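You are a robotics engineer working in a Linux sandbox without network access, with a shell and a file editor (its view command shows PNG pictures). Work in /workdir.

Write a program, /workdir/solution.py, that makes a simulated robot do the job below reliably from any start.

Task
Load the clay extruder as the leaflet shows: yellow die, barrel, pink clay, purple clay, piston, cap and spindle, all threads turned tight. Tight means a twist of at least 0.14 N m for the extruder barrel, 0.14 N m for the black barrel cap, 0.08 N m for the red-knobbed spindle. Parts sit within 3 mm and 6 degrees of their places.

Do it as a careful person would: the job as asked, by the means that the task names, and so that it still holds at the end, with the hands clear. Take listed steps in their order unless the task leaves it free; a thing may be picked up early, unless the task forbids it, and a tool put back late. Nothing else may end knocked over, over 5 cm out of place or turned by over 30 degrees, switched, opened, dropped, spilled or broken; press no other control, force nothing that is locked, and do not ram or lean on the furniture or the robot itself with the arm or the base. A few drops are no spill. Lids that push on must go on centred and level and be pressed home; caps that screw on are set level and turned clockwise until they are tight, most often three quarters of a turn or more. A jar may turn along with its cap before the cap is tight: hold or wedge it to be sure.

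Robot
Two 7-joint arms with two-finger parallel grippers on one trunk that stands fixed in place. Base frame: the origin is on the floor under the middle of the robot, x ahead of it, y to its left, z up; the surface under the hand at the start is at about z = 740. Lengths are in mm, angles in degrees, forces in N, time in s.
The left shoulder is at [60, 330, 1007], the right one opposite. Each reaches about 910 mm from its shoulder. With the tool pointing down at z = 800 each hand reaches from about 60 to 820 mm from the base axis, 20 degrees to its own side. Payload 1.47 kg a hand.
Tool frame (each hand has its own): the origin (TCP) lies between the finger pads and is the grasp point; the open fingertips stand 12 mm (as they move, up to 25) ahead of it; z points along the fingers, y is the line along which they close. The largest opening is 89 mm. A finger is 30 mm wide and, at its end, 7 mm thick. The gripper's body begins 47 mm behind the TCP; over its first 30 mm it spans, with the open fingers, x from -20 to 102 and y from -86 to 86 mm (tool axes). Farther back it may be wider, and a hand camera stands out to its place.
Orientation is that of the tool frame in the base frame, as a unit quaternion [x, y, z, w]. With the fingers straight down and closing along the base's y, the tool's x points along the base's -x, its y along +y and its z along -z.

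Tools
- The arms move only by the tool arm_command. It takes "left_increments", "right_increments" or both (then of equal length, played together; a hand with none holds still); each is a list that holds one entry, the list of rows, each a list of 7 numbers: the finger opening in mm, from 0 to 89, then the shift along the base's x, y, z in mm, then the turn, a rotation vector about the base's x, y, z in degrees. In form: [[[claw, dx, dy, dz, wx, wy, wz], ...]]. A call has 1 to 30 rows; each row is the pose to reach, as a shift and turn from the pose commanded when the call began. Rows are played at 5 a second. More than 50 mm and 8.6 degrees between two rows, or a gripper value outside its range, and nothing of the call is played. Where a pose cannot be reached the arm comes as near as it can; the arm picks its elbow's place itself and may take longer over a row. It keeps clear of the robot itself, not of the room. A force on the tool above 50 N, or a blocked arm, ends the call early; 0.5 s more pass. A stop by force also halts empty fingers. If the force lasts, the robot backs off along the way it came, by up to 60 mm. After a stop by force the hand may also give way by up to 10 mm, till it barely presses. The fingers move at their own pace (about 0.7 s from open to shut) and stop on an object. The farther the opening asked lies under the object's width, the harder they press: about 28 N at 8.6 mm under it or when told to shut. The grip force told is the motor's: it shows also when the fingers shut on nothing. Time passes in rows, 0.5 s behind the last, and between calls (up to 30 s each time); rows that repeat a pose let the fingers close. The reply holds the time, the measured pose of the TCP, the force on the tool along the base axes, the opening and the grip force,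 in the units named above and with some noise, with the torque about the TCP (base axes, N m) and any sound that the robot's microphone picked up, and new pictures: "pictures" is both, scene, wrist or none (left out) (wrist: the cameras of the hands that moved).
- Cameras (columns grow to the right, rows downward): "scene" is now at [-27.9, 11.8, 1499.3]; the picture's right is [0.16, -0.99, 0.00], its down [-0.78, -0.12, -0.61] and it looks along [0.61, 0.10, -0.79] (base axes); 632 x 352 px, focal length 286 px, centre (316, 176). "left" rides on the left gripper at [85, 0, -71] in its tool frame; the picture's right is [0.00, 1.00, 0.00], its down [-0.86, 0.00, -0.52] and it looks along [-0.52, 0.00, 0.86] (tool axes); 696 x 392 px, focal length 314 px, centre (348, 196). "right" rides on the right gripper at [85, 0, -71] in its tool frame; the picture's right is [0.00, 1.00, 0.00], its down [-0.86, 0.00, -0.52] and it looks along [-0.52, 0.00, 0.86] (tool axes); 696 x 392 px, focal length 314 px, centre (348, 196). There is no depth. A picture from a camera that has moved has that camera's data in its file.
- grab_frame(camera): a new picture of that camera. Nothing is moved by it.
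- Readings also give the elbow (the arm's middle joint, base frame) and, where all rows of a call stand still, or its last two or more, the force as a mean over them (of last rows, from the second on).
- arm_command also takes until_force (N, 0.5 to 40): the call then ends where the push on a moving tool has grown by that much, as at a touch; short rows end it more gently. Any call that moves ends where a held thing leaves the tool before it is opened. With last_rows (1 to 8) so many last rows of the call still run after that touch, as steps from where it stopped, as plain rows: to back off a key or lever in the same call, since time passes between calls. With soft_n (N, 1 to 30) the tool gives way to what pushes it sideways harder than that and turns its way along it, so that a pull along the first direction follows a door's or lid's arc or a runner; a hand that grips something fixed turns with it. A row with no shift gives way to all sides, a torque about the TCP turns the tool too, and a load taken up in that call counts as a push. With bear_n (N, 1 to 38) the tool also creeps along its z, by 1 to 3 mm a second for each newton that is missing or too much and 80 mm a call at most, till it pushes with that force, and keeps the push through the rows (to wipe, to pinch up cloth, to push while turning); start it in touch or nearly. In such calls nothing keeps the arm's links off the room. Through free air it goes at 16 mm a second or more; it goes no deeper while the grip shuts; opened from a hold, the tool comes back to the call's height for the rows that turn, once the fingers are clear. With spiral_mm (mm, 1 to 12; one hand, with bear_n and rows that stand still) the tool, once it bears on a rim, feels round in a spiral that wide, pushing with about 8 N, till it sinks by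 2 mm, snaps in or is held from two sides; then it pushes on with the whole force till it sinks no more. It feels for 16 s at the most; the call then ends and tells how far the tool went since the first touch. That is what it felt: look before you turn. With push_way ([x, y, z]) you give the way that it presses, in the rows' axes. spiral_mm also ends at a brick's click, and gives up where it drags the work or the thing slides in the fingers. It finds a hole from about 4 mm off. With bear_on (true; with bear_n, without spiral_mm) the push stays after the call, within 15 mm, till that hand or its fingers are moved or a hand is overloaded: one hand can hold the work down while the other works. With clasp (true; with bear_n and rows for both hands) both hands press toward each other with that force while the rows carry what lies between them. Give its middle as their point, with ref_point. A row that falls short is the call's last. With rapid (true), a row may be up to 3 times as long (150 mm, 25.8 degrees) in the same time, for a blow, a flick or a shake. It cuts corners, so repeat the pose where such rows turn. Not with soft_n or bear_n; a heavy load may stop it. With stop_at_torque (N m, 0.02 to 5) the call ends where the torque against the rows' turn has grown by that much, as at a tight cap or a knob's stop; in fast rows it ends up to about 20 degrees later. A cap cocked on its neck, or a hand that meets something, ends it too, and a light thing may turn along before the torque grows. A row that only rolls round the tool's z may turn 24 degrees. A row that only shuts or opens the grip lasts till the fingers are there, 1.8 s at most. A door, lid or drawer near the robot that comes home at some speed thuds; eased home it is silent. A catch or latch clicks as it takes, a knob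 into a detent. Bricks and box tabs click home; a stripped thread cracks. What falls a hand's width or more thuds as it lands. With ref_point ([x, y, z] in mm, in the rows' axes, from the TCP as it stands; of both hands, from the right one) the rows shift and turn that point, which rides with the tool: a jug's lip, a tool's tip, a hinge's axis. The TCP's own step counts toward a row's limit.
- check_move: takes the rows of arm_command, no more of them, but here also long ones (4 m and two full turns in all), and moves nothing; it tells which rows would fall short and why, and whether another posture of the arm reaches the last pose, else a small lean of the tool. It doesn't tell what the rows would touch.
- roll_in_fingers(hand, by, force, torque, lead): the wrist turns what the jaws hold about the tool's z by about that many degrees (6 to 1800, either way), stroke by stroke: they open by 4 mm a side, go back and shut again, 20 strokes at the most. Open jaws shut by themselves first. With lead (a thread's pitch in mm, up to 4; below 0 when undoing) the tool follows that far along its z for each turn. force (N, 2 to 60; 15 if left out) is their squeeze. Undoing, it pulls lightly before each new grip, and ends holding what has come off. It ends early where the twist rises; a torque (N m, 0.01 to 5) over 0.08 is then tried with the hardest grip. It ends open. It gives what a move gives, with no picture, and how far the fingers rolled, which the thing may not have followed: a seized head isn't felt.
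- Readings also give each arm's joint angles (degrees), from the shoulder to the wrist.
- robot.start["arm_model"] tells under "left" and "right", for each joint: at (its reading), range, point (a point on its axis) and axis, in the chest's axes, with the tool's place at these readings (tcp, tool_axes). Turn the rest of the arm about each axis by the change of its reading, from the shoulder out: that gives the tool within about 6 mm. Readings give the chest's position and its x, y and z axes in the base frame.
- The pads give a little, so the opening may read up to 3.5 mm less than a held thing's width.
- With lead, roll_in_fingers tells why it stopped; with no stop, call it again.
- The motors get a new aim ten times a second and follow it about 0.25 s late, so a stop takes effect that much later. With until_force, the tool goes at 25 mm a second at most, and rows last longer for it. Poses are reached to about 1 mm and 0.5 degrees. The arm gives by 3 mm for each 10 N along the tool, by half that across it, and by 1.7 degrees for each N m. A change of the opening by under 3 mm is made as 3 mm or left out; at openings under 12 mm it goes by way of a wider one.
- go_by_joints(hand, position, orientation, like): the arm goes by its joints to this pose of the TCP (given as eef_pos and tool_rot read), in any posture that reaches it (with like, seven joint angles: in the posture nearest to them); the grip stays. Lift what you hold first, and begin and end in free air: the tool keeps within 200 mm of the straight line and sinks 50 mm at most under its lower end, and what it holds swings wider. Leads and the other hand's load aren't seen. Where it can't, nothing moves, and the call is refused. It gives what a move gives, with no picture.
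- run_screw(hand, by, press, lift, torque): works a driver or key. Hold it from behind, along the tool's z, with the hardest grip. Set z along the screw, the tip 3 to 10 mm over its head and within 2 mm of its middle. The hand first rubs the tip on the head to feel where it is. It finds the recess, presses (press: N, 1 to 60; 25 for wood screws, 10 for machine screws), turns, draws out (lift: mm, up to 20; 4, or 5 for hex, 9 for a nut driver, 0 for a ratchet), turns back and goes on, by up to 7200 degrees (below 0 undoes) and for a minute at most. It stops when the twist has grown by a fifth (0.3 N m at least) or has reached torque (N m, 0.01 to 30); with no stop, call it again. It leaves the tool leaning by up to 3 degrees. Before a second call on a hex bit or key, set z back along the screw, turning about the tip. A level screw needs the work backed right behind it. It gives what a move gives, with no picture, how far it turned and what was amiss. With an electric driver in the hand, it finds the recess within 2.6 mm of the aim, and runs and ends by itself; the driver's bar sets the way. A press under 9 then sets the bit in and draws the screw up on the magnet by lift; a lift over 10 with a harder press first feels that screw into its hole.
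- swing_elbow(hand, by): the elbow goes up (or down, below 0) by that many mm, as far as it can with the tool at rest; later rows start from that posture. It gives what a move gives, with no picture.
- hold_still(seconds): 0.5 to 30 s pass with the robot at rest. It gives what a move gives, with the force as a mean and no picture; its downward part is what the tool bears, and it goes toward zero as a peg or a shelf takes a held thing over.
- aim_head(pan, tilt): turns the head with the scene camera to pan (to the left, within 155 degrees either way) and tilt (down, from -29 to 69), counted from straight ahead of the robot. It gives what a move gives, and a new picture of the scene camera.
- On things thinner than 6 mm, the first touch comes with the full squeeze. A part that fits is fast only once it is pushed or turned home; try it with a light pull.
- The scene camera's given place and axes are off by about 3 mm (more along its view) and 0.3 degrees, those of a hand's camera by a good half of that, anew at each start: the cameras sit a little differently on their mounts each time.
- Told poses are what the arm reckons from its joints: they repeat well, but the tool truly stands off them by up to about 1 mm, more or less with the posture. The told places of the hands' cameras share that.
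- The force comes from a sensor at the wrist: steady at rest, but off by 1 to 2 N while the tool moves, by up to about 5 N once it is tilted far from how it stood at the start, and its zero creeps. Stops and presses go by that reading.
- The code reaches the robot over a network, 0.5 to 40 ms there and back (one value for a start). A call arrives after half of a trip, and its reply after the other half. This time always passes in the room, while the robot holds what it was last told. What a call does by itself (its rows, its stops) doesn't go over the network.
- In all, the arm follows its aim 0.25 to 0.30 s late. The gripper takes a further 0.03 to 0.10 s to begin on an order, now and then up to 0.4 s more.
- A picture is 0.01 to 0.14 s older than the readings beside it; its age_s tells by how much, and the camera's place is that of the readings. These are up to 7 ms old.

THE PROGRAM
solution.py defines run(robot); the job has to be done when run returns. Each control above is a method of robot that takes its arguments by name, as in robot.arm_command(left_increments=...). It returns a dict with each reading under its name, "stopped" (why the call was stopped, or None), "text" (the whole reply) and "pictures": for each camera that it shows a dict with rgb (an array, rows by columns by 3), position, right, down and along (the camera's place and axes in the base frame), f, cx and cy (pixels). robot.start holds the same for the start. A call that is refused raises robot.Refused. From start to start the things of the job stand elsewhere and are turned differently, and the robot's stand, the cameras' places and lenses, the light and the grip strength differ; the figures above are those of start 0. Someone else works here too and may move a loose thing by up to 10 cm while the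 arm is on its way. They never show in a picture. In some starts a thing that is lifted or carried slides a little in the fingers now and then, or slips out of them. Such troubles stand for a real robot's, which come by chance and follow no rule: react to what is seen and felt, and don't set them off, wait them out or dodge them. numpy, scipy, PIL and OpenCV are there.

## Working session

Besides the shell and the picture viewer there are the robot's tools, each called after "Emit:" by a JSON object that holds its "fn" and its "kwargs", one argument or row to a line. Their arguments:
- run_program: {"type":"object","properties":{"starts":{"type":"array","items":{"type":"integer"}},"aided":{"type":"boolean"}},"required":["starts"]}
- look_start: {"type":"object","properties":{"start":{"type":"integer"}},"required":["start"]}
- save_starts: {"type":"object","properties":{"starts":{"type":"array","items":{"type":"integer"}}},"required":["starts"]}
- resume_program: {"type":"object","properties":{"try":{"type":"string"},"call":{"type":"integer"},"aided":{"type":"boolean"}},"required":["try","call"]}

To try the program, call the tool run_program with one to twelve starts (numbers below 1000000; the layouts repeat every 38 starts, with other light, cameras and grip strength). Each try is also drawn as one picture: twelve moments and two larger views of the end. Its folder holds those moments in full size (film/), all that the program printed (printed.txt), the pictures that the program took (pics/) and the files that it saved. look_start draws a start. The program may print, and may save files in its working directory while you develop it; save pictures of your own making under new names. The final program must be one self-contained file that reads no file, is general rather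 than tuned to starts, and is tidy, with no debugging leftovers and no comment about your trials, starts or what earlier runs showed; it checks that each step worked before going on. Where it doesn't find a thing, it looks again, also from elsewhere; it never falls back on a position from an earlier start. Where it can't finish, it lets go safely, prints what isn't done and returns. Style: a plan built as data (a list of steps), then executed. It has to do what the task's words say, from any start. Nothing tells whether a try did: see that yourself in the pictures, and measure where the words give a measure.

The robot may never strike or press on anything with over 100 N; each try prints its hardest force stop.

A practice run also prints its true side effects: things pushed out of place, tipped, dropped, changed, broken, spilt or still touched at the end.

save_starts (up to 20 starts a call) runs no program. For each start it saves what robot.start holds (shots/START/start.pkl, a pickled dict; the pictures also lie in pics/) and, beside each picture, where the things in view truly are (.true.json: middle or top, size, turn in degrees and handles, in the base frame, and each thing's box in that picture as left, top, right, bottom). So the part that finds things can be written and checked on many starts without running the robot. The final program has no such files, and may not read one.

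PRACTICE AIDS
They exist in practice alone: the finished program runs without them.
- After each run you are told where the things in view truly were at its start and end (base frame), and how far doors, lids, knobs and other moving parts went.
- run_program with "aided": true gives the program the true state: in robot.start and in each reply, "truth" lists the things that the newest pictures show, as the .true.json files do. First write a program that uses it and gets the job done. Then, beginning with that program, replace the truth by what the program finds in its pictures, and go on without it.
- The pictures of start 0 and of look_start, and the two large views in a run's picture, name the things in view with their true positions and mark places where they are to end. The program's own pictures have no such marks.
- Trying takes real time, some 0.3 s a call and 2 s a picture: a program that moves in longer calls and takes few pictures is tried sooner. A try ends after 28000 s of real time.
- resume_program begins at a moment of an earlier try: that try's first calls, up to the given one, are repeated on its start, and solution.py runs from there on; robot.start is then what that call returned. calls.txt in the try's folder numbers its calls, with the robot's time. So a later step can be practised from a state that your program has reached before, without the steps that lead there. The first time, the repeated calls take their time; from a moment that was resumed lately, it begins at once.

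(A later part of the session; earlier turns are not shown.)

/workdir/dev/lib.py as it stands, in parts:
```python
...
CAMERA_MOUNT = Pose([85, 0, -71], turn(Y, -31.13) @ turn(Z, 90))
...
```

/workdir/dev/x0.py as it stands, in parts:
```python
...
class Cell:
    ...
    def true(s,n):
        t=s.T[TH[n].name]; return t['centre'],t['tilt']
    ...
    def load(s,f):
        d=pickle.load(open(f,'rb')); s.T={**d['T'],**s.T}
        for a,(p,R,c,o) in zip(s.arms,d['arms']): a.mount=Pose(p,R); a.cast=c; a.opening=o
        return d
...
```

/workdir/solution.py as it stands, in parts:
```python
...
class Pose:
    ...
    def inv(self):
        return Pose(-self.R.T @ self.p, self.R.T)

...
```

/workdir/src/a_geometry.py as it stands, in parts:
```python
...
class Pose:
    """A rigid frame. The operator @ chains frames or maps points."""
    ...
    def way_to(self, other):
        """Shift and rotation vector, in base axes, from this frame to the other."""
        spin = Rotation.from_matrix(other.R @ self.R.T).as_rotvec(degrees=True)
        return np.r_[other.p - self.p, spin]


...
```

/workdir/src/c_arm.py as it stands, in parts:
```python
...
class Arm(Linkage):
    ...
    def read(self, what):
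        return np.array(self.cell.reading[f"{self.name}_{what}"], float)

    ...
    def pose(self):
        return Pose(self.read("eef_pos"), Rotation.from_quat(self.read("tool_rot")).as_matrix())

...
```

View /workdir/start0/pics/000_scene.png

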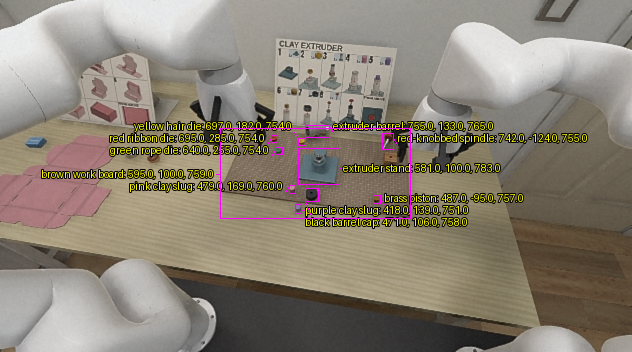

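```bash
cd /workdir && for f in e9 e11 e12 e13 e14 e15 e16 x0; do echo "#### $f"; cat dev/$f.py; done
```

```text
#### e9
MOUTH=[Drum(('steel','glare'),14.2,-0.3,0,ease=0.1)]
def run(robot):
    c=Cell(robot); S=c.load('/workdir/runs/017_start37/state.pkl'); A,B=c.R,c.L
    B.opening=17; held=np.array([-.2,0,26.2])
    m=np.array([573,102.5,889.]); R=tool_axes(B.outward(m))
    B.move(Pose(m+[0,0,16]-R@held,R),rest=1); B.glide([0,0,-16],stride=2,until_force=2); c.say(B,'down'); print('bottom',(B.pose@held)-[0,0,8])
    B.grip(34); c.text(); B.glide([0,0,40]); c.snap(B,'after'); B.grip(89); vs=c.two(B,m,'in',170); print(c.true('piston'))
    p,q=fit(TH['barrel'].pieces,Pose(m-[0,0,42]),vs,[5,5,.5,0,0,0]); print('barrel',p.p,q); m=p.p+[0,0,42]
    n='cap'; d=c.find(B,n); R=tool_axes(0); w=38.4
    g=Pose([*d.p[:2],749+3+fingertip(w)],R)
    B.travel(g.shifted([0,0,50])); B.grip(58); B.move(g); B.grip(0); c.say(B,'grip'); held=B.pose.inv()@d
    B.glide([0,0,30]); v=c.snap(B,'held'); p,q=fit(TH[n].pieces,B.pose@held,[v],[3,3,1,3,3,0]); print(held.p,(B.pose.inv()@p).p,(B.pose.inv()@p).z,q,c.true(n))
    h=(B.pose.inv()@p).p; R=tool_axes(B.outward(m)+90); g=Pose(m+[0,0,9.5+8]-R@h,R); B.travel(g.shifted([0,0,20])); B.move(g,rest=1); c.snap(B,'over')
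    B.glide([0,0,-24],stride=2,until_force=3); c.say(B,'down'); print('bottom',(B.pose@h)[2]-9.5); c.snap(B,'down'); print(c.true('cap'))
    B.play([[0,0,0,0,0,-15*i] for i in range(1,13)],bear_n=5,stop_at_torque=0.1,ref_point=list(B.pose.R@h)); c.say(B,'turn'); c.text(); print('bottom',(B.pose@h)[2]-9.5)
    B.call('roll_in_fingers',hand='left',by=1500,force=20,torque=0.2,lead=2); c.say(B,'roll'); c.text()
    B.opening=B.width; B.glide([0,0,40]); c.snap(B,'rolled'); print(c.T['black barrel cap'],c.T['extruder stand']); B.grip(89); c.two(B,m+[0,0,8],'capped',170); B.park()
    b=c.find(A,'spindle')
    x=-b.z; y=unit(np.cross(-Z,x)); R=np.c_[x,y,np.cross(x,y)]
    print(b.R, b@[0,0,-34])
    c.save('state.pkl',m=m,b=(b.p,b.R))
#### e11
def run(robot):
    c=Cell(robot); S=c.load('/workdir/runs/017_start37/state.pkl'); A,B=c.R,c.L
    B.grip(0); c.say(B,'shut'); tip=fingertip(0); print(tip)
    m=np.array([572.5,102.6,889.]); R=tool_axes(B.outward(m))
    def rep(t): print('  ',t,((B.pose@held)-m),'F',B.read('wrist_force'),'tilt %.1f'%angle(B.pose.z,-Z),(c.last['stopped'] or '')[:20], [l for l in c.last['text'].split('\n') if 'sound' in l or 'click' in l])
    held=np.array([0,0,tip])
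    B.move(Pose(m+[0,0,12]-R@held,R),rest=1); B.glide([0,0,-10],stride=2,until_force=2); rep('touch')
    for f in (10,16,22,30):
        B.play([[0]*6]*6,bear_n=f); rep(f)
    B.glide([0,0,30]); c.snap(B,'flush'); print(c.true('piston'),c.true('barrel'))
    held=np.array([-15,0,tip]); R=tool_axes(B.outward(m),40)
    B.move(Pose(m+[0,0,30]-R@held,R)); B.move(Pose(m+[0,0,6]-R@held,R),rest=1); B.glide([0,0,-12],stride=2,until_force=2); rep('touch'); c.snap(B,'corner')
    for f in (10,16,22,30):
        B.play([[0]*6]*6,bear_n=f,push_way=[0,0,-1]); rep(f)
    c.snap(B,'corner'); B.glide([0,0,40]); c.snap(B,'deep'); print(c.true('piston'),c.true('barrel'))
#### e12
def run(robot):
    c=Cell(robot); S=c.load('/workdir/runs/017_start37/state.pkl'); A,B=c.R,c.L
    B.opening=0; B.glide([0,0,30]); B.grip(89)
    m=np.array([572.5,102.4,889.]); c.two(B,m,'in',170)
    n='cap'; d=c.find(B,n); R=tool_axes(0); w=38.4
    g=Pose([*d.p[:2],749+3+fingertip(w)],R)
    B.travel(g.shifted([0,0,50])); B.grip(58); B.move(g); B.grip(0); held=B.pose.inv()@d
    B.glide([0,0,30]); v=c.snap(B,'held'); p,q=fit(TH[n].pieces,B.pose@held,[v],[3,3,1,3,3,0])
    h=(B.pose.inv()@p).p; R=tool_axes(B.outward(m)+90); g=Pose(m+[0,0,9.5+8]-R@h,R); B.travel(g.shifted([0,0,20])); B.move(g,rest=1); c.snap(B,'over')
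    B.glide([0,0,-24],stride=2,until_force=3); c.say(B,'down'); print('bottom',(B.pose@h)[2]-9.5); c.snap(B,'down'); print(c.true('cap'))
    B.play([[0,0,0,0,0,-15*i] for i in range(1,13)],bear_n=5,stop_at_torque=0.1,ref_point=list(B.pose.R@h)); c.say(B,'turn'); print('bottom',(B.pose@h)[2]-9.5)
    B.call('roll_in_fingers',hand='left',by=1500,force=20,torque=0.2,lead=2); c.say(B,'roll'); c.text()
    B.opening=B.width; B.glide([0,0,40]); c.snap(B,'rolled'); print(c.T['black barrel cap'],c.T['extruder stand']); B.grip(89); c.two(B,m+[0,0,8],'capped',170); B.park()
    b=c.find(A,'spindle')
    x=-b.z; y=unit(np.cross(-Z,x)); R=np.c_[x,y,np.cross(x,y)]
    g=Pose(b@[0,0,-8],R); g=g.shifted(-g.z*(fingertip(7)-3)); print(A.strain(g),g.z,(g@[15,0,25])[2],(g@[-15,0,25])[2])
    c.save('state.pkl',m=m,b=(b.p,b.R))
#### e13
def run(robot):
    c=Cell(robot); S=c.load('/workdir/runs/022_start37/state.pkl'); A,B=c.R,c.L
    b=Pose(*S['b']); m=S['m']; sp=TH['spindle'].pieces
    k=b@[0,0,27]; g=Pose([k[0]-6,k[1],753+fingertip(32)],tool_axes(bearing(-b.z)))
    A.travel(g.shifted([0,0,60])); A.grip(50); A.move(g); A.grip(0); c.say(A,'knob'); A.glide([0,0,40]); A.glide([-80,60,0]); A.glide([0,0,-44],until_force=2); c.say(A,'laid'); A.grip(50); A.glide([0,0,50]); c.snap(A,'laid'); A.grip(89)
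    b=c.find(A,'spindle')
    x=-b.z; y=unit(np.cross(-Z,x)); R=np.c_[x,y,np.cross(x,y)]
    g=Pose(b@[0,0,-4],R); g=g.shifted(-g.z*(fingertip(7)-4.5))
    A.travel(g.shifted(-g.z*60)); A.grip(20); c.snap(A,'hover')
    A.move(g.shifted(-g.z*8)); A.glide(A.aim.way_to(g),stride=2,until_force=3); c.say(A,'at'); A.grip(0); c.say(A,'grip'); c.snap(A,'grip')
    held=A.pose.inv()@b
    A.glide([0,0,40]); v=c.snap(A,'held'); c.say(A,'lift')
    p,q=fit(sp,A.pose@held,[v],[3,1,3,5,5,10]); h2=A.pose.inv()@p; print(held.p,held.z,h2.p,h2.z,q)
    H=min((Pose([430,0,980],swing(h2.z,Z))@Pose(-h2.p) for _ in [0]),key=A.strain)
    H=min((H.turned(turn(Z,k),[430,0,980]) for k in range(0,360,10)),key=lambda h:A.strain(h)+abs(bearing(h.z)-80)/2)
    A.travel(H); c.say(A,'H'); v=c.snap(A,'H'); b=A.pose@h2; print(b.p,b.z,c.true('spindle'))
    g=min((Pose(b@[0,0,19+fingertip(30)],tool_axes(bearing(H.z)+k)) for k in (90,-90)),key=B.strain)
    B.travel(g.shifted([0,0,70])); B.grip(54); v=c.snap(B,'over')
    p,q=fit(sp[:1],b,[v],[4,4,1,0,0,30]); print('B sees',p.p,p.z,q,'corner',bearing(p.x)%60,'closing',bearing(g.y)%60)
    g=Pose(p@[0,0,19+fingertip(30)],g.R)
    B.move(g,stride=15); c.say(B,'at'); c.snap(B,'at')
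    B.grip(0); c.say(B,'grip'); c.say(A,'grip'); c.snap(B,'grip')
    A.grip(40); A.glide(-A.pose.z*100); c.say(B,'alone'); vb=c.snap(B,'alone'); va=c.snap(A,'alone')
    for vs in ([vb],[va],[va,vb]):
        p2,q=fit(sp,p,vs,[3,3,3,5,5,20]); h=B.pose.inv()@p2; print('in B',h.p,h.z,q)
    print(c.true('spindle'),p2.p); h=B.pose.inv()@p
    A.grip(89); A.park()
    tip=h@[0,0,-34]; R=tool_axes(B.outward(m)+90); top=np.r_[m[:2],897.5]
    g=Pose(top+[0,0,8]-R@tip,R); B.travel(g.shifted([0,0,20])); B.move(g,rest=1); c.snap(B,'over'); print(c.true('spindle'),B.pose@h.p)
    B.glide([0,0,-24],stride=2,until_force=2); c.say(B,'down'); print('tip',(B.pose@tip)); c.snap(B,'down'); print(c.true('spindle'))
    c.save('state.pkl',m=m,tip=tip)
    B.play([[0,0,0,0,0,-15*i] for i in range(1,13)],bear_n=4,stop_at_torque=0.1,ref_point=list(B.pose.R@tip)); c.say(B,'turn'); print('tip',(B.pose@tip))
    B.call('roll_in_fingers',hand='left',by=1800,force=20,torque=0.12,lead=1.5); c.say(B,'roll'); c.text()
    B.opening=B.width; c.snap(B,'rolled'); B.glide([0,0,40]); c.snap(B,'rolled'); print(c.T['red-knobbed spindle'],c.T['extruder stand'])
#### e14
def run(robot):
    c=Cell(robot); S=c.load('/workdir/runs/022_start37/state.pkl'); A,B=c.R,c.L
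    m=S['m']; A.opening=0; top=np.r_[m[:2],897.5]
    h=Pose([-4.2,0,20.0],swing(Z,-X)); tip=h@[0,0,-34]
    R=tool_axes(110,90)@turn(Z,180); g=Pose(top+[0,0,10]-R@tip,R)
    w=B.viewpoint(top+[0,0,25],190,-10,80); print(w.p,B.strain(w)); B.travel(w)
    A.travel(g.shifted([0,0,20])); A.move(g,rest=1); c.snap(A,'over'); c.snap(B,'over'); print(c.true('spindle'),A.pose@h.p)
    A.glide([0,0,-24],stride=2,until_force=2); c.say(A,'down'); print('tip',(A.pose@tip)); c.snap(B,'down'); print(c.true('spindle'))
    A.play([[0,0,0,0,0,-4*i] for i in range(1,11)],bear_n=3,push_way=[0,0,-1],ref_point=list(A.pose.R@tip)); c.say(A,'turn'); c.text(); print('tip',(A.pose@tip),A.read('joint angles'))
    A.grip(24); c.snap(B,'free'); print(c.T['red-knobbed spindle']); A.glide(-A.pose.z*60); c.snap(B,'free'); print(c.T['red-knobbed spindle'],c.T['extruder stand'])
    A.grip(89); A.park()
    z=c.true('spindle')[0][2]
    g=Pose([*m[:2],z+21+fingertip(34)],tool_axes(B.outward(m))); B.travel(g.shifted([0,0,40])); B.grip(50); B.move(g)
    B.call('roll_in_fingers',hand='left',by=1800,force=20,torque=0.12,lead=2); c.say(B,'roll'); c.text()
    B.opening=B.width; c.snap(B,'rolled'); B.glide([0,0,40]); c.snap(B,'rolled'); print(c.T['red-knobbed spindle'],c.T['extruder stand'])
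#### e15
def run(robot):
    c=Cell(robot); S=c.load('/workdir/runs/022_start37/state.pkl'); A,B=c.R,c.L
    B.opening=50
    for k in range(2):
        B.call('roll_in_fingers',hand='left',by=1800,force=20,torque=0.12,lead=3); c.say(B,'roll'); c.text()
        B.opening=B.width; c.snap(B,'rolled'); print(c.T['red-knobbed spindle'],c.T['extruder stand'],c.T['black barrel cap'])
    B.grip(0); c.say(B,'grip')
    for k in range(6):
        B.play([[0,0,0,0,0,-0.4]]*3); c.say(B,'twist')
    c.snap(B,'rolled'); print(c.T['red-knobbed spindle'],c.T['extruder stand'],c.T['black barrel cap'])
    B.play([[0,0,0,0,0,2.4]]*3); c.say(B,'back')
    for k in range(6):
        B.play([[0,0,1,0,0,0]]*3); c.say(B,'pull')
    B.play([[0,0,-6,0,0,0]]*3); B.grip(50)
#### e16
def run(robot):
    c=Cell(robot)
    for a in c.arms: a.park()
    for a in c.arms:
        for x,y in ((640,150),(500,210)):
            v=a.viewpoint(np.array([x,y*a.side,745]),400,0,31)
            a.travel(v) if x>600 else a.move(v)
            c.snap(a,'survey')
        a.park()
#### x0

import pickle
np.set_printoptions(precision=2, suppress=True, linewidth=200)
TH=dict(die=Thing('yellow hair die',Drum(('yellow',),11.9,-5.5,5.5)),
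 pink=Thing('pink clay slug',Drum(('pink',),9.4,-11,11,ease=1.2)),
 purple=Thing('purple clay slug',Drum(('purple',),9.4,-11,11,ease=1.2)),
 piston=Thing('brass piston',Drum(('yellow',),9.7,-8,8)),
 cap=Thing('black barrel cap',Drum(('black',),19.2,-9.5,9.5)),
 barrel=Thing('extruder barrel',Drum(('steel',),21.4,-42,-22.4),Drum(('steel',),20.4,-22.4,-17.8),Drum(('steel',),14.4,-17.8,42)),
 spindle=Thing('red-knobbed spindle',Drum(('red',),17,20,34,6,1.5),Drum(('steel',),3.7,-34,20)))
BOSS=[Drum(('steel','glare'),16.45,-0.3,0,ease=0.1)]
class Cell:
    def __init__(s, robot):
        s.robot=robot; s.reading=robot.start; s.n=0; s.T={}
        s.L,s.R=s.arms=[Arm(s,'left'),Arm(s,'right')]
        for a in s.arms: a.cast=None
        s.note(robot.start)
    def note(s,out):
        for t in out.get('truth') or []: s.T[t['name']]=t
    def call(s,name,**k):
        try: out=getattr(s.robot,name)(**k)
        except s.robot.Refused as e: raise Failed(str(e))
        if 'left_eef_pos' in out: s.reading=out
        s.note(out); s.last=out
        return out
    def snap(s,arm,tag):
        out=arm.play([[0]*6],pictures='wrist'); pic=out['pictures'][arm.name]
        pickle.dump(dict(pic=pic,truth=out.get('truth'),pose=(arm.pose.p,arm.pose.R),width=arm.width,hand=arm.name,joints=arm.read('joint angles'),mount=(arm.mount.p,arm.mount.R),cast=arm.cast),open('snap_%02d_%s.pkl'%(s.n,tag),'wb')); s.n+=1
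        if arm.cast is None and tag=='survey': arm.mount,e=calibrate(pic,88.8)
        v=View(pic,arm.pose,arm.mount,arm.width,arm.cast); arm.cast=v.cast
        return v
    def say(s,arm,tag):
        print(tag,arm.name,'p',arm.pose.p,'z',arm.pose.z,'F',arm.read('wrist_force'),'M',arm.read('torque'),'w',arm.width,arm.read('grip_force'),s.last.get('stopped'))
    def text(s):
        print('   >>',' | '.join(l for l in s.last['text'].split('\n') if not l.startswith(('left_','right_','chest','head','pictures','truth'))))
    def true(s,n):
        t=s.T[TH[n].name]; return t['centre'],t['tilt']
    def two(s,a,t,tag,d=215):
        v=a.viewpoint(t,d,a.outward(t),22)
        a.travel(v.shifted(v.y*60)); A=s.snap(a,tag); a.move(v.shifted(-v.y*60)); return [A,s.snap(a,tag)]
    def find(s,a,n):
        c,tilt=s.true(n); vs=s.two(a,np.array(c),n); c,tilt=s.true(n)
        hyp=[Pose(c,turn(Z,h)@turn(Y,tilt)@turn(Z,30)) for h in (range(0,360,30) if tilt>2 else [0])]
        fr=[5,5,5,20,20,20 if n=='spindle' else 0] if tilt>2 else [5,5,0.3,0,0,0]
        p,q=max((fit(TH[n].pieces,h,vs,fr) for h in hyp),key=lambda x:x[1])
        print('found',n,p.p,p.z,q,'true',c,tilt); TH[n].pose=p; return p
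    def boss(s,a):
        c=np.array(s.T['extruder stand']['centre'])+[-6,0,34]
        p,q=fit(BOSS,Pose(c),s.two(a,c,'boss'),[10,10,0.3,0,0,0]); print('boss',p.p,q,c); return p
    def begin(s):
        for a in s.arms: a.park()
        for a in s.arms:
            a.travel(a.viewpoint(np.array([610,170*a.side,745]),400,0,31)); s.snap(a,'survey')
        for a in s.arms: a.park()
    def save(s,f,**k):
        pickle.dump(dict(T=s.T,arms=[(a.mount.p,a.mount.R,a.cast,a.opening) for a in s.arms],n=s.n,**k),open(f,'wb'))
    def load(s,f):
        d=pickle.load(open(f,'rb')); s.T={**d['T'],**s.T}
        for a,(p,R,c,o) in zip(s.arms,d['arms']): a.mount=Pose(p,R); a.cast=c; a.opening=o
        return d
def quat(R): return Rotation.from_matrix(R).as_quat().tolist()
def check(c,a,pose):
    way=a.pose.way_to(pose); n=int(max(2,np.linalg.norm(way[:3])/8)); n=min(n,30)
    out=c.robot.check_move(**{a.name+'_increments':[[[a.opening,*map(float,way*k/n)] for k in range(1,n+1)]]}); print('check',out['text'][:600])
```

```bash
cd /workdir && for r in 021 022 025 026; do echo "## $r"; head -c 3000 runs/${r}_start37/printed.txt; done; python3 - <<'E'
exec(open('dev/lib.py').read())
for st in (0,3,7):
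    s=pickle.load(open(f'shots/{st}/start.pkl','rb'))
    for n in ('left','right'):
        t=s['pictures'][n]; pose=Pose(s[n+'_eef_pos'],Rotation.from_quat(s[n+'_tool_rot']).as_matrix())
        m=pose.inv()@Pose(t['position'],Rotation.from_matrix(np.c_[t['right'],t['down'],t['along']]).as_matrix())
        print(st,n,CAMERA_MOUNT.way_to(m), pose.p, t['f'],t['cx'],t['cy'])
print(s.keys())
E
```

```text
## 021
shut left p [568.4 104.5 942.8] z [-0.01  0.   -1.  ] F [-0.1  0.5 -0.1] M [-0.08 -0.01  0.  ] w 0.0 22.9 None
24.258639865002145
   touch [-0.36 -0.16  8.74] F [-0.1  0.7  0.5] tilt 0.2 stopped in row 4 (le []
   10 [ 0.03 -0.28  8.44] F [-2.5  2.4 10.2] tilt 0.4  []
   16 [ 0.18 -0.39  6.74] F [-4.7  3.3 15.3] tilt 0.5  []
   22 [ 0.67 -0.73  0.74] F [-6.8  3.6 21. ] tilt 0.5  []
   30 [ 0.97 -0.83  0.74] F [-10.7   5.4  29.8] tilt 0.5  []
([574.0, 102.0, 881.0], 0) ([573.0, 102.0, 847.0], 0)
   touch [-0.16 -0.19  0.86] F [0.3 0.3 0.5] tilt 39.8 stopped in row 5 (le []
   10 [ 0.77 -0.9   0.5 ] F [-3.6  2.   9.2] tilt 40.4  []
   16 [ 1.09 -0.81 -0.36] F [-4.2  2.9 15.3] tilt 40.9  []
   22 [ 1.41 -0.94 -4.54] F [-7.5  4.2 22.1] tilt 41.1  []
   30 [ 2.08 -1.19 -5.01] F [-10.2   5.8  30.2] tilt 41.5  []
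([574.0, 102.0, 881.0], 0) ([573.0, 102.0, 847.0], 0)
## 022
found cap [466.76 285.56 758.45] [ 0. -0.  1.] 0.8594507088035046 true [467.0, 286.0, 758.0] 0
down left p [573.2 101.7 911.7] z [ 0.  0. -1.] F [ 2.1 -0.5  0.1] M [-0.05  0.08 -0.01] w 37.1 26.7 stopped in row 8 (left hand): the force on the tool changed by as much as was asked; the commanded pose now lies on the row's line, as far along as the tool got
bottom 884.9255775383816
([573.0, 102.0, 894.0], 0)
turn left p [573.5 102.7 910.7] z [ 0. -0. -1.] F [1.  0.7 5.3] M [-0.04  0.04  0.03] w 37.1 27.5 None
bottom 883.9256731428018
roll left p [573.3 102.5 906.2] z [-0.01 -0.   -1.  ] F [0.  0.2 0. ] M [-0.03 -0.01  0.  ] w 56.2 0.0 the twist at the wrist rose to the torque asked for
   >> time: 620.6 | fingers rolled: 871.0 | strokes: 8 | stopped: the twist at the wrist rose to the torque asked for
{'name': 'black barrel cap', 'centre': [573.0, 102.0, 888.0], 'size': [38.0, 38.0, 19.0], 'yaw': -164.0, 'tilt': 0, 'foot_top_z': [879.0, 898.0]} {'name': 'extruder stand', 'centre': [579.0, 102.0, 783.0], 'size': [124.0, 112.0, 68.0], 'yaw': -92.0, 'tilt': 0, 'foot_top_z': [749.0, 817.0]}
found spindle [ 627.44 -168.23  760.84] [-0.97  0.03  0.24] 0.6327043510718551 true [627.0, -169.0, 760.0] 77
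29.76231792241757 [-0.24  0.01 -0.97] 752.1141061695455 759.3521112310765
## 025
[471.94 118.96 942.7 ] 47.45300835565428
([572.0, 102.0, 941.0], 1) [572.44 102.59 941.99]
down right p [580.1  83.7 926.8] z [-0.34  0.94  0.  ] F [1.7 0.9 1.3] M [-0.08 -0.02  0.16] w 7.4 28.2 stopped in row 7 (right hand): the force on the tool changed by as much as was asked; the commanded pose now lies on the row's line, as far along as the tool got
tip [573.28 102.5  897.  ]
([573.0, 102.0, 930.0], 0)
turn right p [566.4  83.4 926.3] z [0.34 0.94 0.  ] F [3.8 2.7 1.7] M [-0.04  0.01  0.08] w 7.4 28.2 None
   >> time: 722.5 | right joints allow a turn about the tool's z of: [160.0, -240.0]
tip [573.31 102.18 896.51] [ 22.9  28.5   3.4 118.4 130.3  66.   23.3]
{'name': 'red-knobbed spindle', 'centre': [573.0, 102.0, 930.0], 'size': [34.0, 34.0, 68.0], 'yaw': -120.0, 'tilt': 0, 'foot_top_z': [896.0, 964.0]}
{'name': 'red-knobbed spindle', 'centre': [573.0, 102.0, 930.0], 'size': [34.0, 34.0, 68.0], 'yaw': -120.0, 'tilt': 0, 'foot_top_z': [896.0, 964.0]} {'name': 'extruder stand', 'centre': [579.0, 102.0, 783.0], 'size': [124.0, 112.0, 68.0], 'yaw': -92.0, 'tilt': 0, 'foot_top_z': [749.0, 817.0]}
roll left p [573.6 101.8 967.6] z [ 0.01  0.01 -1.  ] F [0.2 0.6 0.4] M [-0.07  0.02  0.  ] w 49.9 0.0 None
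   >> time: 812.5 | fingers rolled: 1060.0 | strokes: 7
{'name': 'red-knobbed spindle', 'centre': [573.0, 102.0, 921.0], 'size': [34.0, 34.0, 68.0], 'yaw': -101.0, 'tilt': 0, 'foot_top_z': [887.0, 955.0]} {'name': 'extruder stand', 'centre': [579.0, 102.0, 783.0], 'size': [124.0, 112.0, 68.0], 'yaw': -92.0, 'tilt': 0, 'foot_top_z': [749.0, 817.0]}
## 026
roll left p [573.1 102.  967.3] z [ 0.01  0.01 -1.  ] F [0.1 0.9 0.2] M [-0.14  0.    0.  ] w 49.9 0.1 the twist at the wrist rose to the torque asked for
   >> time: 838.5 | fingers rolled: 132.0 | strokes: 3 | stopped: the twist at the wrist rose to the torque asked for
{'name': 'red-knobbed spindle', 'centre': [573.0, 102.0, 920.0], 'size': [34.0, 34.0, 68.0], 'yaw': 98.0, 'tilt': 0, 'foot_top_z': [886.0, 954.0]} {'name': 'extruder stand', 'centre': [579.0, 102.0, 783.0], 'size': [124.0, 112.0, 68.0], 'yaw': -92.0, 'tilt': 0, 'foot_top_z': [749.0, 817.0]} {'name': 'black barrel cap', 'centre': [573.0, 102.0, 888.0], 'size': [38.0, 38.0, 19.0], 'yaw': -178.0, 'tilt': 0, 'foot_top_z': [879.0, 898.0]}
roll left p [572.9 101.9 967.3] z [ 0.01  0.01 -1.  ] F [0.1 0.8 0.4] M [-0.12  0.01  0.01] w 48.8 0.2 the twist at the wrist rose to the torque asked for
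   >> time: 851.4 | fingers rolled: 1.0 | strokes: 2 | stopped: the twist at the wrist rose to the torque asked for
{'name': 'red-knobbed spindle', 'centre': [573.0, 102.0, 920.0], 'size': [34.0, 34.0, 68.0], 'yaw': 92.0, 'tilt': 0, 'foot_top_z': [886.0, 954.0]} {'name': 'extruder stand', 'centre': [579.0, 102.0, 783.0], 'size': [124.0, 112.0, 68.0], 'yaw': -92.0, 'tilt': 0, 'foot_top_z': [749.0, 817.0]} {'name': 'black barrel cap', 'centre': [573.0, 102.0, 888.0], 'size': [38.0, 38.0, 19.0], 'yaw': -178.0, 'tilt': 0, 'foot_top_z': [879.0, 898.0]}
grip left p [572.9 101.9 967.3] z [ 0.01  0.01 -1.  ] F [0.2 0.8 0.4] M [-0.12  0.    0.02] w 33.1 28.0 None
twist left p [572.9 101.9 967.3] z [ 0.01  0.01 -1.  ] F [0.2 0.7 0.4] M [-0.11  0.01  0.14] w 33.1 28.3 None
twist left p [572.9 101.9 967.3] z [ 0.01  0.01 -1.  ] F [0.  0.7 0.3] M [-0.12 -0.01  0.15] w 33.1 28.6 None
twist left p [572.9 101.9 967.3] z [ 0.01  0.01 -1.  ] F [0.2 0.8 0.5] M [-0.12  0.01  0.16] w 33.1 27.8 None
twist left p [572.9 101.9 967.3] z [ 0.01  0.01 -1.  ] F [-0.1  0.6  0.3] M [-0.11 -0.04  0.15] w 33.1 27.9 None
twist left p [572.9 101.9 967.3] z [ 0.01  0.01 -1.  ] F [0.3 0.7 0.5] M [-0.11  0.04  0.16] w 33.1 28.2 None
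twist left p [572.9 101.9 967.3] z [ 0.01  0.01 -1.  ] F [0.1 0.7 0.3] M [-0.11  0.01  0.15] w 33.1 28.4 None
{'name': 'red-knobbed spindle', 'centre': [573.0, 102.0, 920.0], 'size': [34.0, 34.0, 68.0], 'yaw': 90.0, 'tilt': 0, 'foot_top_z': [886.0, 954.0]} {'name': 'extruder stand', 'centre': [579.0, 102.0, 783.0], 'size': [124.0, 112.0, 68.0], 'yaw': -92.0, 'tilt': 0, 'foot_top_z': [749.0, 817.0]} {'name': 'black barrel cap', 'centre': [573.0, 102.0, 888.0], 'size': [38.0, 38.0, 19.0], 'yaw': -178.0, 'tilt': 0, 'foot_top_z': [879.0, 898.0]}
back left p [572.9 101.9 967.4] z [ 0.01  0.01 -1.  ] F [0.4 0.9 0.3] M [-0.1   0.02 -0.14] w 33.1 27.9 None
pull left p [572.9 101.9 967.4] z [ 0.01  0.01 -1.  ] F [ 0.7  0.6 -2.4] M [-0.15 -0.04 -0.13] w 33.1 28.1 None
pull left p [572.9 101.9 967.4] z [ 0.01  0.01 -1.  ] F [ 0.7  0.4 -6. ] M [-0.13 -0.04 -0.15] w 33.1 27.7 None
pull left p [572.9 101.9 967.4] z [ 00 left [ 0.1   0.54  0.1  -0.03  0.03  0.04] [ 391.9  246.7 1068.5] 314.2 348.0 196.0
0 right [ 0.14 -0.24 -0.13 -0.12 -0.02 -0.05] [ 434.3 -158.9 1020.2] 314.2 348.0 196.0
3 left [-0.54  0.17  0.13 -0.05  0.02  0.04] [471.5 250.7 999.6] 314.2 348.0 196.0
3 right [-0.    0.17 -0.1  -0.05 -0.03  0.02] [ 372.2 -122.3 1077.6] 314.2 348.0 196.0
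7 left [ 0.2   0.5   0.2  -0.01 -0.02  0.03] [ 441.7  137.5 1014. ] 314.2 348.0 196.0
7 right [ 0.3   0.   -0.3  -0.01 -0.06 -0.02] [ 387.  -253.7 1097.6] 314.2 348.0 196.0
dict_keys(['stopped', 'text', 'time', 'left_eef_pos', 'left_tool_rot', 'left_wrist_force', 'left_torque', 'left_gripper_width', 'left_grip_force', 'left_joint angles', 'left_elbow', 'right_eef_pos', 'right_tool_rot', 'right_wrist_force', 'right_torque', 'right_gripper_width', 'right_grip_force', 'right_joint angles', 'right_elbow', 'chest position', 'chest axes', 'head pan, tilt', 'pictures', 'arm_model'])
```

```bash
cd /workdir && cat dev/e10.py; cat runs/020_start37/printed.txt | head -40
python3 - <<'E'
import json
d=json.load(open('/workdir/shots/9/pics/000_scene.true.json'))
for t in d['things']: print(t)
E
```

```text
def run(robot):
    c=Cell(robot); S=c.load('/workdir/runs/017_start37/state.pkl'); A,B=c.R,c.L
    B.grip(0); held=np.array([-.2,0,26.2])
    m=np.array([572.5,102.6,889.]); R=tool_axes(B.outward(m))
    def rep(t): print('  ',t,((B.pose@held)-[0,0,8]-m),'F',B.read('wrist_force'),'M',B.read('torque'),'tilt %.1f'%angle(B.pose.z,-Z),(c.last['stopped'] or '')[:20])
    for off in ([0,0],[-1,0],[0,1],[-1,1],[1,1],[-1,-1]):
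        B.move(Pose(m+[*off,11]-R@held,R),rest=1); B.glide([0,0,-10],stride=1,until_force=1.5); rep('touch')
        B.glide([0,0,8],stride=4)
    B.move(Pose(m+[0,0,11]-R@held,R),rest=1); B.glide([0,0,-10],stride=1,until_force=1.5); rep('touch')
    for f in (4,8,12,18,25):
        B.play([[0]*6]*6,bear_n=f,soft_n=1); rep(f)
        if (B.pose@held)[2]-8-m[2]<-7: break
    v=c.snap(B,'over'); print(c.true('barrel'),c.true('piston'),B.pose@held)
    B.grip(34); c.text(); B.glide([0,0,40]); c.snap(B,'after'); print(c.true('barrel'),c.true('piston'))
   touch [ 0.16 -0.46 -2.1 ] F [-0.4  0.5 -0.1] M [-0.04 -0.01  0.  ] tilt 0.2 stopped in row 7 (le
   touch [-0.67 -0.11 -2.  ] F [0.2 0.3 0.2] M [-0.05 -0.03  0.  ] tilt 0.5 stopped in row 7 (le
   touch [-0.16  0.61 -2.1 ] F [ 0.1 -0.2  0.2] M [-0.05 -0.01 -0.01] tilt 0.3 stopped in row 8 (le
   touch [-0.8   0.88 -2.1 ] F [ 0.8 -0.6  0. ] M [-0.07  0.   -0.01] tilt 0.2 stopped in row 7 (le
   touch [ 0.74  1.19 -1.3 ] F [-0.4 -0.1  0. ] M [-0.05 -0.04  0.  ] tilt 0.3 stopped in row 7 (le
   touch [-0.54 -0.44 -2.  ] F [0.2 0.5 0.4] M [-0.09 -0.01  0.  ] tilt 0.5 stopped in row 8 (le
   touch [-0.1  -0.32 -2.3 ] F [0.  0.2 0.3] M [-0.06 -0.02 -0.01] tilt 0.2 stopped in row 8 (le
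   4 [-0.14 -0.38 -2.3 ] F [0.4 0.9 2.8] M [-0.06 -0.03 -0.02] tilt 0.2 
   8 [ 0.15 -0.35 -3.  ] F [-0.4  0.5  7.8] M [-0.06  0.04 -0.01] tilt 0.4 
   12 [ 0.1  -0.27 -4.8 ] F [-0.1  0.9 10.2] M [-0.03 -0.02  0.01] tilt 0.5 
   18 [-0.15  0.   -8.3 ] F [-0.5  0.8 15. ] M [-0.03  0.01  0.02] tilt 0.8 
([573.0, 103.0, 847.0], 0) ([573.0, 102.0, 889.0], 1) [572.41 102.59 888.7 ]
   >> time: 463.2 | left joints allow a turn about the tool's z of: [180.0, -180.0]
([573.0, 103.0, 847.0], 0) ([573.0, 102.0, 889.0], 1)
{'name': 'yellow hair die', 'centre': [750.0, 131.0, 752.0], 'size': [24.0, 24.0, 11.0], 'yaw': -87.0, 'tilt': 41, 'foot_top_z': [739.0, 764.0]}
{'name': 'pink clay slug', 'centre': [462.0, 35.0, 760.0], 'size': [19.0, 19.0, 22.0], 'yaw': 83.0, 'tilt': 0, 'foot_top_z': [749.0, 771.0]}
{'name': 'purple clay slug', 'centre': [420.0, -129.0, 751.0], 'size': [19.0, 19.0, 22.0], 'yaw': 51.0, 'tilt': 0, 'foot_top_z': [740.0, 762.0]}
{'name': 'brass piston', 'centre': [424.0, -174.0, 748.0], 'size': [20.0, 20.0, 16.0], 'yaw': 165.0, 'tilt': 0, 'foot_top_z': [740.0, 756.0]}
{'name': 'extruder barrel', 'centre': [711.0, -94.0, 768.0], 'size': [42.0, 42.0, 84.0], 'yaw': -92.0, 'tilt': 96, 'foot_top_z': [739.0, 796.0], 'box': [302, 147, 316, 164]}
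{'name': 'black barrel cap', 'centre': [454.0, 88.0, 758.0], 'size': [38.0, 38.0, 19.0], 'yaw': 40.0, 'tilt': 0, 'foot_top_z': [749.0, 768.0], 'box': [267, 203, 278, 214]}
{'name': 'red-knobbed spindle', 'centre': [609.0, -379.0, 751.0], 'size': [34.0, 34.0, 68.0], 'yaw': -49.0, 'tilt': 77, 'foot_top_z': [724.0, 778.0], 'box': [372, 161, 380, 173]}
{'name': 'green rope die', 'centre': [640.0, 105.0, 754.0], 'size': [24.0, 24.0, 11.0], 'yaw': -90.0, 'tilt': 0, 'foot_top_z': [749.0, 760.0]}
{'name': 'extruder stand', 'centre': [581.0, -50.0, 783.0], 'size': [124.0, 112.0, 68.0], 'yaw': -90.0, 'tilt': 0, 'foot_top_z': [749.0, 817.0], 'box': [288, 163, 320, 192]}
{'name': 'brown work board', 'centre': [595.0, -50.0, 759.0], 'size': [600.0, 300.0, 39.0], 'yaw': -90.0, 'tilt': 0, 'foot_top_z': [740.0, 779.0], 'box': [230, 146, 382, 218]}
{'name': 'red ribbon die', 'centre': [695.0, 135.0, 754.0], 'size': [24.0, 24.0, 11.0], 'yaw': -90.0, 'tilt': 0, 'foot_top_z': [749.0, 760.0]}
```

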